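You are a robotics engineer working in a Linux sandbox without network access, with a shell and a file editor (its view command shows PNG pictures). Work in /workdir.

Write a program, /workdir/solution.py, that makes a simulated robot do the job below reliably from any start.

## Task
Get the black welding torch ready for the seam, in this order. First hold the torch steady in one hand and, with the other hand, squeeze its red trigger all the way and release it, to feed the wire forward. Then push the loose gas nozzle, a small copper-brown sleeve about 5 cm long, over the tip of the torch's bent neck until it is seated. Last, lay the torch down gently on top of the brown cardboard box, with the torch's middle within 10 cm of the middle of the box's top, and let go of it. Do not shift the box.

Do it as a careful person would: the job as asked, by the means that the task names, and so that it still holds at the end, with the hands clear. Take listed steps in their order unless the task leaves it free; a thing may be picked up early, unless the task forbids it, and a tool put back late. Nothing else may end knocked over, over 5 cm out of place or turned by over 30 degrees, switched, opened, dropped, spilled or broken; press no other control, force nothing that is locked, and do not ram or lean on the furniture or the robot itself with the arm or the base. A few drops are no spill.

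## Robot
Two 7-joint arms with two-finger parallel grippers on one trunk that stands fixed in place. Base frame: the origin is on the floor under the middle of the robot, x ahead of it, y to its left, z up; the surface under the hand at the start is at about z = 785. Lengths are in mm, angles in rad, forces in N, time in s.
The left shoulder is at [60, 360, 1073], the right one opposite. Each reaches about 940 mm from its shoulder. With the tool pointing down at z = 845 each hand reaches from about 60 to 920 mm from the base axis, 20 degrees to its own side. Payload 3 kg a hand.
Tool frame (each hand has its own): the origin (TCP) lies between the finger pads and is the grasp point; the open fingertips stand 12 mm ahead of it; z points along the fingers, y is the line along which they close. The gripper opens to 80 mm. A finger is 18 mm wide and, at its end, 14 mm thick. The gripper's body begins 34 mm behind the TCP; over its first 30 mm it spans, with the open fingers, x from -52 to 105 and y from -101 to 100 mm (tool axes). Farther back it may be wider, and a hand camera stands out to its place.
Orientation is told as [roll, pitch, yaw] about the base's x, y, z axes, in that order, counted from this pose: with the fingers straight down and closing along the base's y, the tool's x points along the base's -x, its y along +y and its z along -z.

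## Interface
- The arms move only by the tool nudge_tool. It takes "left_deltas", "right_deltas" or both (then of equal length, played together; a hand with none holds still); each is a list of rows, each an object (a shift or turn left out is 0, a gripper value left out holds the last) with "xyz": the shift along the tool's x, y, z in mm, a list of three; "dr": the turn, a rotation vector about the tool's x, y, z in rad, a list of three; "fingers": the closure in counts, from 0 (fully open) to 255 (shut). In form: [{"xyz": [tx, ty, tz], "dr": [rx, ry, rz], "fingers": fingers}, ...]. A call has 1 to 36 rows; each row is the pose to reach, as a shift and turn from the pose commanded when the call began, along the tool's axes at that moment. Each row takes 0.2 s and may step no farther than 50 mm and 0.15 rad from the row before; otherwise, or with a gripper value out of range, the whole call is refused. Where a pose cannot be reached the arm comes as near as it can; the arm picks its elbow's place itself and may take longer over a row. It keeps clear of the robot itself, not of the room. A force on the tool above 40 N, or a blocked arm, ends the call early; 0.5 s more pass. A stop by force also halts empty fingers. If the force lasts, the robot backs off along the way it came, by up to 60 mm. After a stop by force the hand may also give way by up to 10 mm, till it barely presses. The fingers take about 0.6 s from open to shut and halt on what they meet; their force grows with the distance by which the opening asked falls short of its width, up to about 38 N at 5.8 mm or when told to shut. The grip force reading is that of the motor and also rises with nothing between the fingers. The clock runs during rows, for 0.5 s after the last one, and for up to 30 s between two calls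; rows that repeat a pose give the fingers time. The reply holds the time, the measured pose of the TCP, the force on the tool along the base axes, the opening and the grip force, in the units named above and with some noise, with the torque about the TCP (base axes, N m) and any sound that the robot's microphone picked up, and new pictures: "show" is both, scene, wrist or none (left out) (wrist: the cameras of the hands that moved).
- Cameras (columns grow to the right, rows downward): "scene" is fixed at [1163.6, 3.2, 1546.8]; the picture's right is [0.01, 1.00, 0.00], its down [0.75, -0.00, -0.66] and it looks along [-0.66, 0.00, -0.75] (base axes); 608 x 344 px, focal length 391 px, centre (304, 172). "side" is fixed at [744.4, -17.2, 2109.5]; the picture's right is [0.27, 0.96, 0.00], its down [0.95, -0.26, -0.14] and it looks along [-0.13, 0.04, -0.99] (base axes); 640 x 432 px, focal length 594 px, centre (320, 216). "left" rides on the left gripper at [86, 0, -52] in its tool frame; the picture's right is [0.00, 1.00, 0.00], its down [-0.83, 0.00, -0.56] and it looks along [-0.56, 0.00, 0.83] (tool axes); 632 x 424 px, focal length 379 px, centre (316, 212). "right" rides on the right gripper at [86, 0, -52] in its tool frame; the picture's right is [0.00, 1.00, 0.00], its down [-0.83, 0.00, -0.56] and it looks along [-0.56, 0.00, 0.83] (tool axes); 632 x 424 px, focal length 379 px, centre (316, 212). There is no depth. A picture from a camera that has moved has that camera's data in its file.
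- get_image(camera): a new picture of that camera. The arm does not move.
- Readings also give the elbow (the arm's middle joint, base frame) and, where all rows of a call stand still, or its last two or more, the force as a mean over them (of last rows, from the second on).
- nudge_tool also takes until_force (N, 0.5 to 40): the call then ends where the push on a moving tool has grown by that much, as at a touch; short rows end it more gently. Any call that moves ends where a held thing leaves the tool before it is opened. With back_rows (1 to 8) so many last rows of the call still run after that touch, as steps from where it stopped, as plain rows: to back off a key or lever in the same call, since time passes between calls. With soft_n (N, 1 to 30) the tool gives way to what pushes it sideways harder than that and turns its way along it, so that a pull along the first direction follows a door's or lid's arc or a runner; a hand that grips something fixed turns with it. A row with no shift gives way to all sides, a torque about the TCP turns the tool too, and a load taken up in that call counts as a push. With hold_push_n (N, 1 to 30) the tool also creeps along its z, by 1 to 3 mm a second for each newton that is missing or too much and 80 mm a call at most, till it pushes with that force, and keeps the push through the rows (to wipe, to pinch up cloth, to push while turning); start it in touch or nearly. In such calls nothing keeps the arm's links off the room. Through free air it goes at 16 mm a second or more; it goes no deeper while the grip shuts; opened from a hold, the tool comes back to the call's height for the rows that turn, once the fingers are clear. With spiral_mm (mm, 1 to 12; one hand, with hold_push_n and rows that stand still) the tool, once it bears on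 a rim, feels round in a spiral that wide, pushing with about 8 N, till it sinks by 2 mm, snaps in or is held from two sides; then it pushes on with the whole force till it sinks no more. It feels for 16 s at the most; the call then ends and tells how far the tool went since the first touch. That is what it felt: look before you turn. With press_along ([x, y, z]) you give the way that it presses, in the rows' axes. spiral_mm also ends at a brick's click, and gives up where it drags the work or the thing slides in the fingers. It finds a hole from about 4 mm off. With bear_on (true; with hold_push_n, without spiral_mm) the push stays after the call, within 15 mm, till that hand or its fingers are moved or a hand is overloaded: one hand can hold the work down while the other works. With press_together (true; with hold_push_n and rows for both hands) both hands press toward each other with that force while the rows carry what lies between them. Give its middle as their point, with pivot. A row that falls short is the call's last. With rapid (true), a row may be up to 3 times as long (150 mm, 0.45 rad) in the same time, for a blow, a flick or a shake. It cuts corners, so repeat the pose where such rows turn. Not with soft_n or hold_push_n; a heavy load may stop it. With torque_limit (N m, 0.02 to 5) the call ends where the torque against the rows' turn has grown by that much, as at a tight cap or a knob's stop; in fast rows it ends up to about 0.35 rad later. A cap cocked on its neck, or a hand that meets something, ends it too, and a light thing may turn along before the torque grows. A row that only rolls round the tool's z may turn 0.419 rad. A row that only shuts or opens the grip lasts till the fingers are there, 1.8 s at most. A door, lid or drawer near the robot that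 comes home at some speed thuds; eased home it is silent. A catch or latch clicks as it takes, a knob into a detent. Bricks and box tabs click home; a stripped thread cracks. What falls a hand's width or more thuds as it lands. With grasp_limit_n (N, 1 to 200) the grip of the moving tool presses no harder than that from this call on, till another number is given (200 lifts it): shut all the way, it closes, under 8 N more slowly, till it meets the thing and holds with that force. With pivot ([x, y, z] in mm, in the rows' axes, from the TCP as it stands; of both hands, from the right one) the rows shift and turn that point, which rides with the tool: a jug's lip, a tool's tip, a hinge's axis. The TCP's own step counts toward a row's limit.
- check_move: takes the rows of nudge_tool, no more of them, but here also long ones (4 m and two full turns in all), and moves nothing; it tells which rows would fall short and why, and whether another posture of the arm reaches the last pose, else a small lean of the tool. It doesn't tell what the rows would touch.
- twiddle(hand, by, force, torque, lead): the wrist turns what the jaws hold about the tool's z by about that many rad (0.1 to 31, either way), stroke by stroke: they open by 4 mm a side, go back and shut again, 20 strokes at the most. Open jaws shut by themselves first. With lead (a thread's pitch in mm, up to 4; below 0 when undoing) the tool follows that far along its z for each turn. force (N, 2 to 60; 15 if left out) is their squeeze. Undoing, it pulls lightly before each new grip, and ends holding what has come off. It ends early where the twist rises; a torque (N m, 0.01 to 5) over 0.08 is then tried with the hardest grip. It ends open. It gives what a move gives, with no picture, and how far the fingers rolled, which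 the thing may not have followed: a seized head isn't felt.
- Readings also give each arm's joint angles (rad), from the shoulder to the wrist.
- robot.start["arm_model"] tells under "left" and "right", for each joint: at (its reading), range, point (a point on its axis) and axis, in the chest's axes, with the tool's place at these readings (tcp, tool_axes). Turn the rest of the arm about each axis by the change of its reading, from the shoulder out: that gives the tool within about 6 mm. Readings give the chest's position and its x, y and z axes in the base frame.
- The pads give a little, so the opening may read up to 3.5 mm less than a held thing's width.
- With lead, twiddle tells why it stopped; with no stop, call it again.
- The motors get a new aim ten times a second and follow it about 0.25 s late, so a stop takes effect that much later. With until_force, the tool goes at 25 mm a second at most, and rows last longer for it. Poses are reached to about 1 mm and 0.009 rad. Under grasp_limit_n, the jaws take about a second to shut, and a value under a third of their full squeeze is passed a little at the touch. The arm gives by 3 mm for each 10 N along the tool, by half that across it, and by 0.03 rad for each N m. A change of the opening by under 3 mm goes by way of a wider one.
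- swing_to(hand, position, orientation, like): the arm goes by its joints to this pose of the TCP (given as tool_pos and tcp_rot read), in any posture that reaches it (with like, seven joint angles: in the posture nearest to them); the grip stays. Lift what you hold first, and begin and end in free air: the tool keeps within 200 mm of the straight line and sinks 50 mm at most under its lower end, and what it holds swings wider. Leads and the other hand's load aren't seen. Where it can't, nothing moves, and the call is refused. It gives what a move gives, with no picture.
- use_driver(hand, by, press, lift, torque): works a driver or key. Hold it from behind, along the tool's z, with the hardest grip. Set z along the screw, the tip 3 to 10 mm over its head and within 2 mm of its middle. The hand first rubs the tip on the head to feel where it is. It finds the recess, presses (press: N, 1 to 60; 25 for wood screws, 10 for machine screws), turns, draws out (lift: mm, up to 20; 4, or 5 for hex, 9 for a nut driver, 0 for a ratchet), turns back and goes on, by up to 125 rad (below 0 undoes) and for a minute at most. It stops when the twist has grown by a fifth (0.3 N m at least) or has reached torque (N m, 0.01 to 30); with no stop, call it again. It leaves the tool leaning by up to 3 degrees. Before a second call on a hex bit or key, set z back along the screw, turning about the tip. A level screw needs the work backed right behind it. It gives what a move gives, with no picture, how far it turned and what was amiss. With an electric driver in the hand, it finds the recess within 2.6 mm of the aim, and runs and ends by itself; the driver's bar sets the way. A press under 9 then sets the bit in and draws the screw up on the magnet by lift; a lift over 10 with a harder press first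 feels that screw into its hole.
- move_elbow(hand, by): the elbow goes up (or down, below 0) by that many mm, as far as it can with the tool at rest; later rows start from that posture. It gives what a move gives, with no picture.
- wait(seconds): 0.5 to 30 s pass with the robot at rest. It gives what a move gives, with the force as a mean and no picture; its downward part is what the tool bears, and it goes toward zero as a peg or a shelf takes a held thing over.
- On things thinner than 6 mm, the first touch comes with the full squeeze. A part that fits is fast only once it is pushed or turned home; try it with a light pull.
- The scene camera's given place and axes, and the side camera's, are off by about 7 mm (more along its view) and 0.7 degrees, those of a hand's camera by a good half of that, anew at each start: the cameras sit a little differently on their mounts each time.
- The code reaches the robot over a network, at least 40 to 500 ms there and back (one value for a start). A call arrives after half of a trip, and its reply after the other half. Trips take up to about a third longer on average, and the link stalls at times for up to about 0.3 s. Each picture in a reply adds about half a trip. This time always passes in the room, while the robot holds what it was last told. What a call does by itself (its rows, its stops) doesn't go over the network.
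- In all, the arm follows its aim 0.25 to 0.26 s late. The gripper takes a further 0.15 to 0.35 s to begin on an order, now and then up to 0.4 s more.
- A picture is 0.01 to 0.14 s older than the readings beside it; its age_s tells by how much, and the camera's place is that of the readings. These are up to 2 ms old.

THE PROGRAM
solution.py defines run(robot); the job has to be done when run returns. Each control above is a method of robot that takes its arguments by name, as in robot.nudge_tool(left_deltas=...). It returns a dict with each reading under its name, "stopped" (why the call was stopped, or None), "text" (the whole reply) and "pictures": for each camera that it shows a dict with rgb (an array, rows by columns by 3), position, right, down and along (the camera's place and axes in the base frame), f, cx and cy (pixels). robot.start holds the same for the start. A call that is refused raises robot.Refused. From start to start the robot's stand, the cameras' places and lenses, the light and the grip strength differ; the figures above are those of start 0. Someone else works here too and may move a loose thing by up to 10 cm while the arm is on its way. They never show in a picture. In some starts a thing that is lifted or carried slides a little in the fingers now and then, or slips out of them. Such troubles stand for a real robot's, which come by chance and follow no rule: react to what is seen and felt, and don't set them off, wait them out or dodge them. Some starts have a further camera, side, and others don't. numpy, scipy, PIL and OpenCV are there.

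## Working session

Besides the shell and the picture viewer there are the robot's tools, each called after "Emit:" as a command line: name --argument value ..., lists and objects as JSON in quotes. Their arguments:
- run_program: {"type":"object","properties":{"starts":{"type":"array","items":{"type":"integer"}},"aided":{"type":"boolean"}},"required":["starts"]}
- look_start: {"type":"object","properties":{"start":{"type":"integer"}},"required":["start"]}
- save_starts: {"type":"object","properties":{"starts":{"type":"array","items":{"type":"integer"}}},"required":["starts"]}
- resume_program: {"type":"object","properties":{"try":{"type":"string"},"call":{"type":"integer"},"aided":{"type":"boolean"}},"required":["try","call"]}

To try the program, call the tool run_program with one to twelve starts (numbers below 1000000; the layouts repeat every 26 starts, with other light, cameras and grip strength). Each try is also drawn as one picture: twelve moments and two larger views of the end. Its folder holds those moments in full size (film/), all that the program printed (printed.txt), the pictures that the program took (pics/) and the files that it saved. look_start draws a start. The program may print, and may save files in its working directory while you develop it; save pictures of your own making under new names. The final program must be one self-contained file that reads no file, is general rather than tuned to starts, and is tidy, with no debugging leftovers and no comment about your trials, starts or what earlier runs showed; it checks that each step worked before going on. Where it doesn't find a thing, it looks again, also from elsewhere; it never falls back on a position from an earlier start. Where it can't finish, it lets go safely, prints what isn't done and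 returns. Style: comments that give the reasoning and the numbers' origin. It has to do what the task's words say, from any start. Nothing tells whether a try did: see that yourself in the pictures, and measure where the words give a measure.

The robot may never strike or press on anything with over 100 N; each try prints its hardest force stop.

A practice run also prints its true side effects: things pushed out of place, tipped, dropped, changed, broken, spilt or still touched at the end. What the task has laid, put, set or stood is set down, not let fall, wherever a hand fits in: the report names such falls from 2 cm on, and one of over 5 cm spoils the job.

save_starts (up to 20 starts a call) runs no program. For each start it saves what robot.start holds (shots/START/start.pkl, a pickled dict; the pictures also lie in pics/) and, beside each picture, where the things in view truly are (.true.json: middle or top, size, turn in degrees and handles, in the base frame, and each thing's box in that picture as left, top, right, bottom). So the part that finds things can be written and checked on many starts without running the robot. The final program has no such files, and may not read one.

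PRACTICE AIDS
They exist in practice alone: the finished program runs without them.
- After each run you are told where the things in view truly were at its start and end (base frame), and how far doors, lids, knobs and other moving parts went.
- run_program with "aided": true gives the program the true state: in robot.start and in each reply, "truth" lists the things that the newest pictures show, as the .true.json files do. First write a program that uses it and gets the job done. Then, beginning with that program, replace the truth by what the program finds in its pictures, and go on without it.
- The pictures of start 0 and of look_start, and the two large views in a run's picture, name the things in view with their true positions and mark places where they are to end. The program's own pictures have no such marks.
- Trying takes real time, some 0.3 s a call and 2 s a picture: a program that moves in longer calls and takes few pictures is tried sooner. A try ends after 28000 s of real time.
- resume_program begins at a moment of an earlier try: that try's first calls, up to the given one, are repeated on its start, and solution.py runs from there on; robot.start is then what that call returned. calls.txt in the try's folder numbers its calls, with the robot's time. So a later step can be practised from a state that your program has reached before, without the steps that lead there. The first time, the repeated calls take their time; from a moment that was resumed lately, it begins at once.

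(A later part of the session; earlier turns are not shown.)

View /workdir/dev/v1.png

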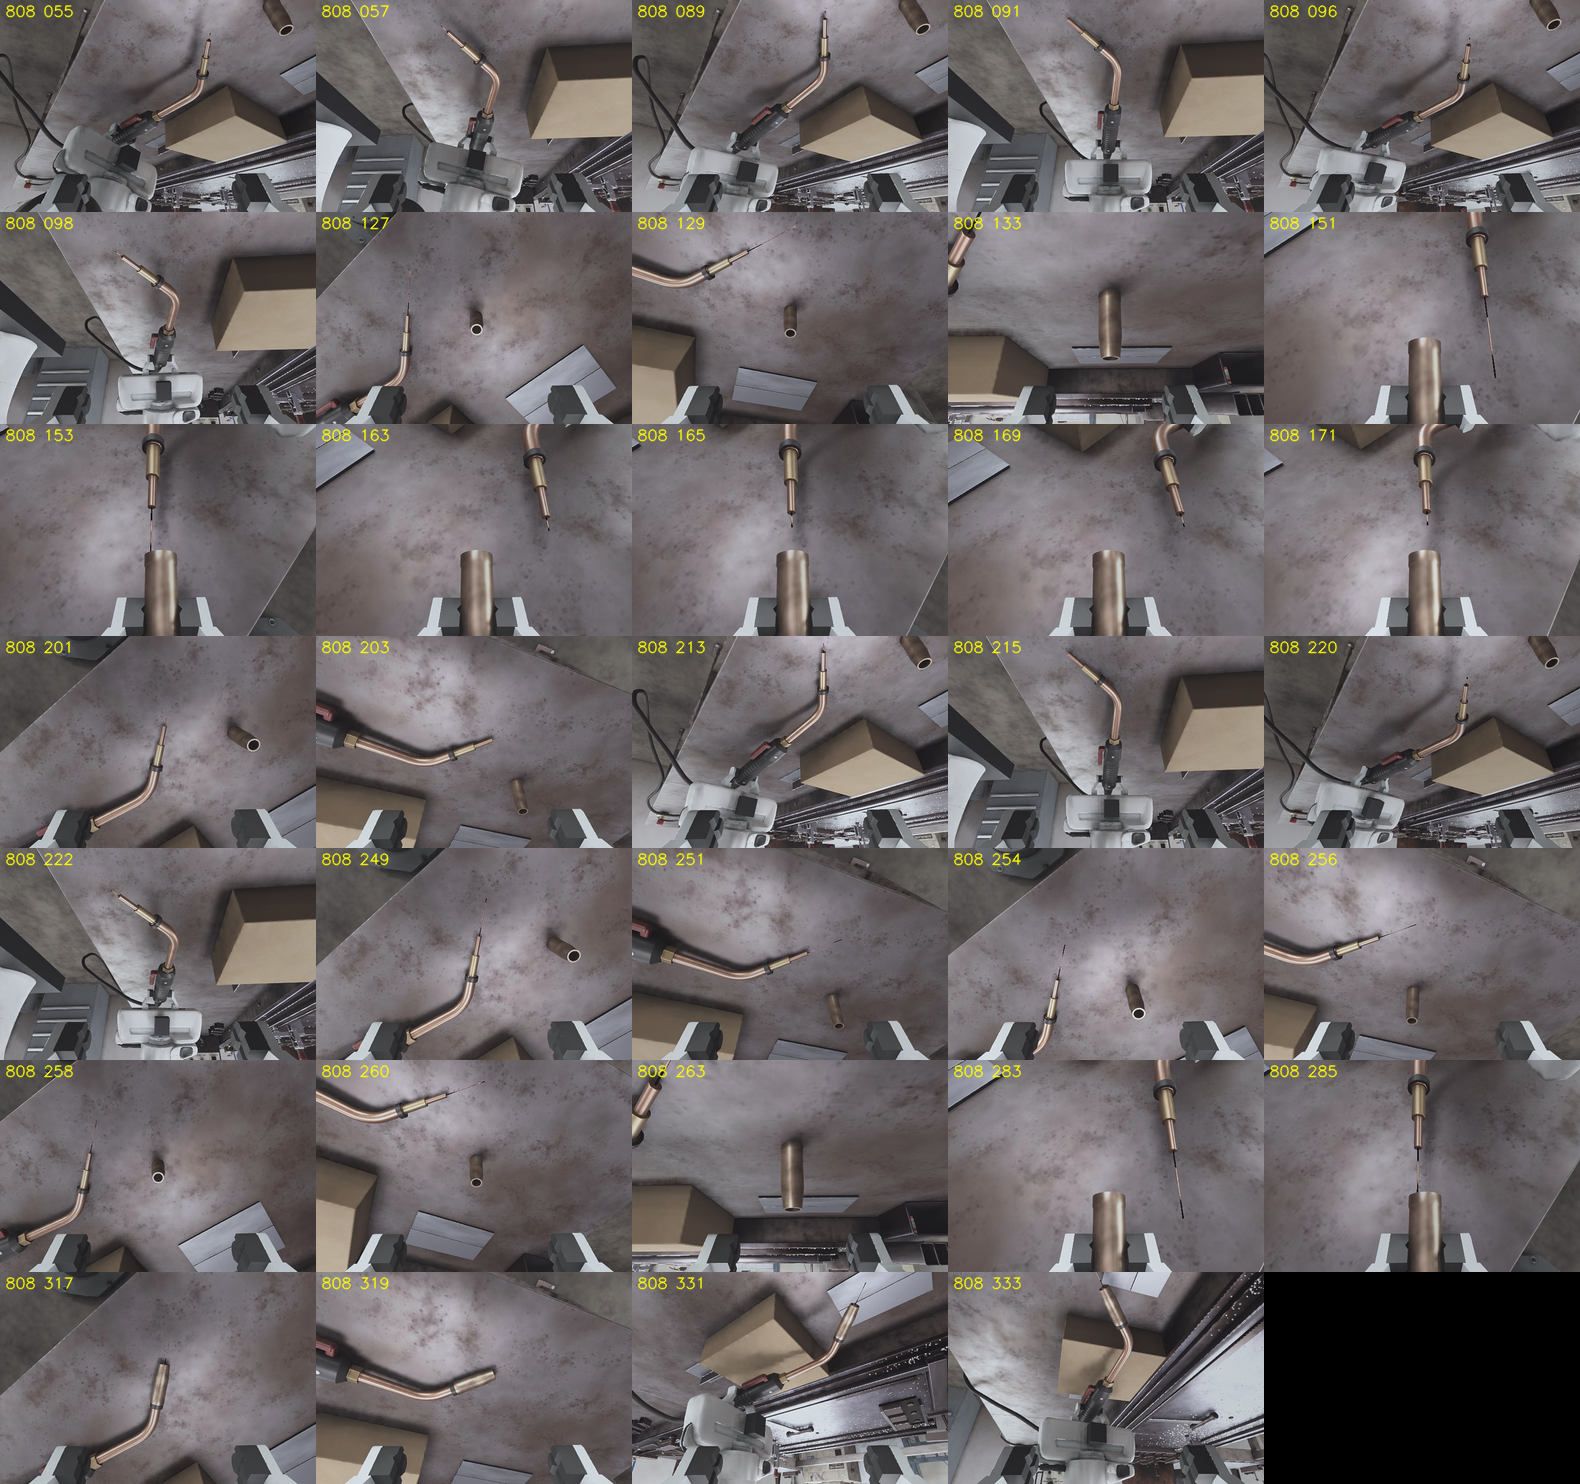

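View /workdir/dev/v2.png

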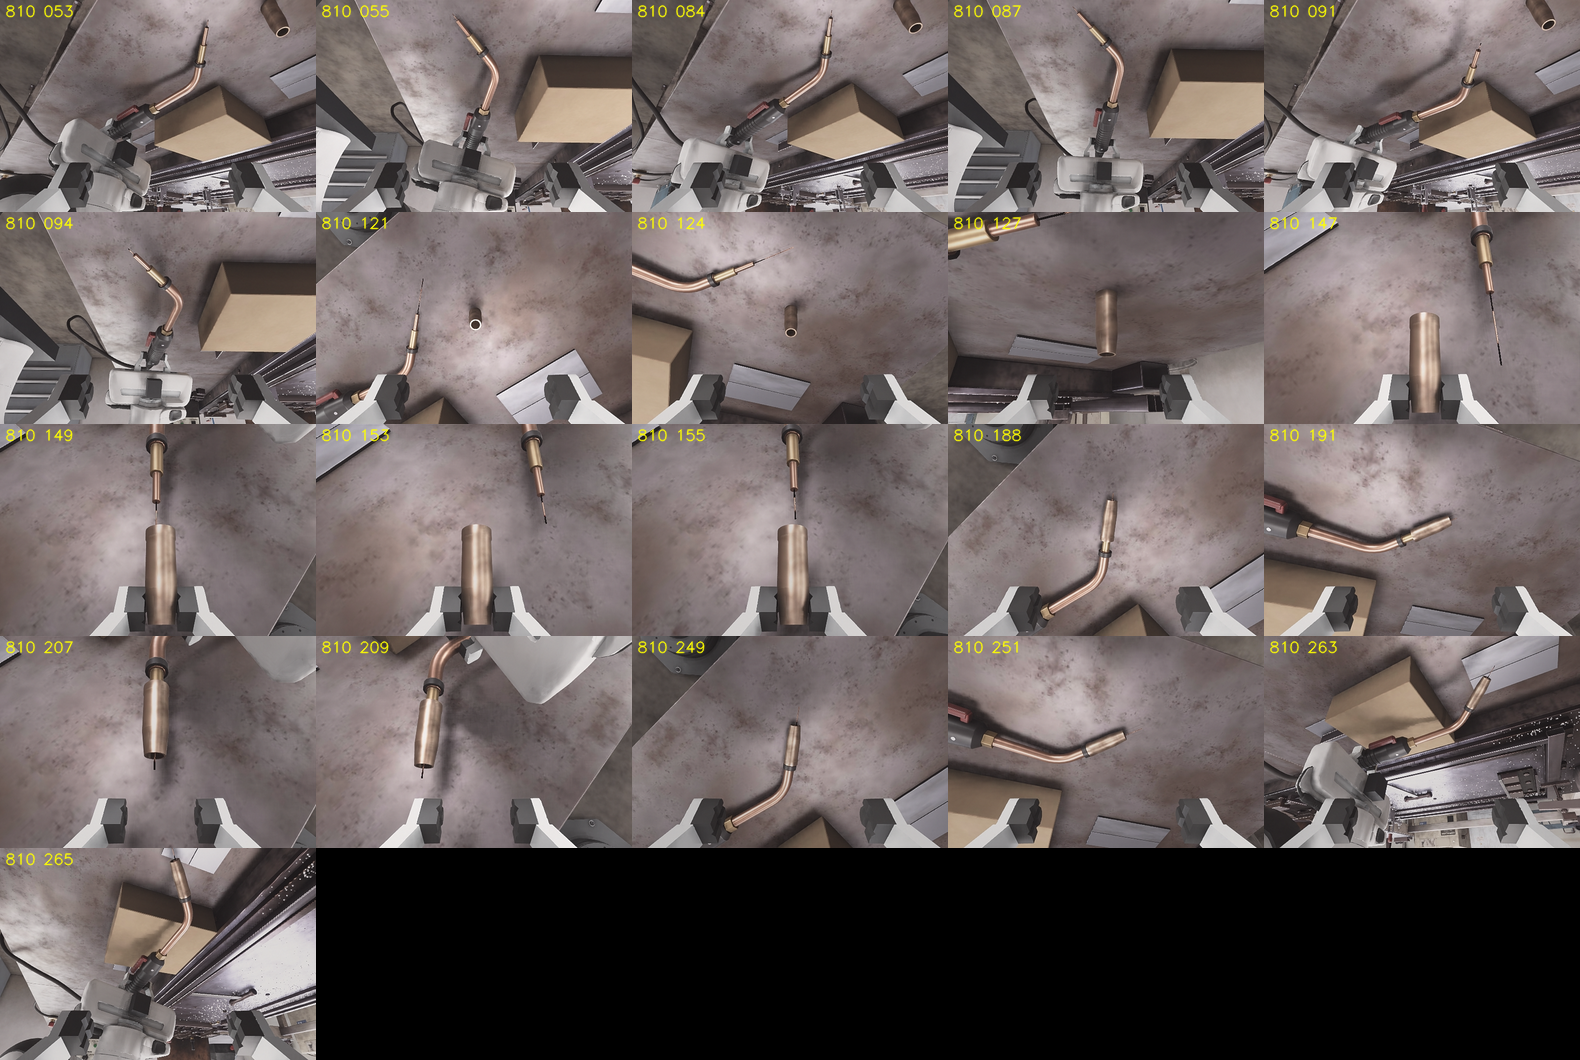

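```bash
cd /workdir && sed -n 138,160p runs/048_start808/calls.txt | cut -c1-230; echo; ls runs/048_start808/pics | sed -n '/^14[0-9]\|^15[0-9]\|^16[0-9]/p' | tr '\n' ' '; echo; grep -n -i "say(\|truth\|open(\|pickle\|debug\|trial\|start [0-9]\|earlier run\|TODO" solution.py; sed -n 1,24p solution.py; python3 -c "import ast;ast.parse(open('solution.py').read());print('parses')"; cmp solution.py runs/048_start812/solution.py && cmp solution.py runs/047_start701/solution.py && echo "same file as tried"
```

```text
138 305.8 s nudge_tool
139 311.3 s nudge_tool
140 315.9 s nudge_tool
141 317.0 s nudge_tool
142 319.1 s nudge_tool
143 320.5 s nudge_tool
144 322.2 s nudge_tool
145 324.0 s nudge_tool
146 325.6 s nudge_tool
147 327.5 s nudge_tool
148 329.4 s nudge_tool
149 330.6 s nudge_tool
150 332.4 s nudge_tool
151 334.3 s nudge_tool
152 336.9 s nudge_tool
153 338.4 s swing_to
154 342.0 s nudge_tool
155 344.4 s nudge_tool
156 345.5 s nudge_tool
157 348.4 s nudge_tool
158 349.4 s nudge_tool
159 353.0 s nudge_tool
160 354.0 s nudge_tool

143_right.json 143_right.png 151_left.json 151_left.png 153_left.json 153_left.png 163_left.json 163_left.png 165_left.json 165_left.png 169_left.json 169_left.png 
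"""Feed the wire of a welding torch, push its gas nozzle on and lay it on the carton.

The hand cameras are first calibrated on the table's stains; things are then found by
fitting their outlines to pictures from two sides.  The right hand holds the torch, the
left one works the trigger and the nozzle.  Before each step the program looks how things
stand, so after a slip, or when a thing has been moved, it goes on from what it sees.

Lengths are in mm, angles in rad, forces in N.  A pose is a pair (place, axes); the
axes are the columns of a 3 x 3 matrix, in the robot's base frame.
"""
from collections import namedtuple
from contextlib import suppress

import cv2
import numpy as np
from scipy.ndimage import maximum_filter
from scipy.optimize import least_squares
from scipy.spatial.distance import cdist
from scipy.spatial.transform import Rotation


# ----------------------------------------------------------------------------- geometry

X, Y, Z = np.eye(3)
parses
same file as tried
```

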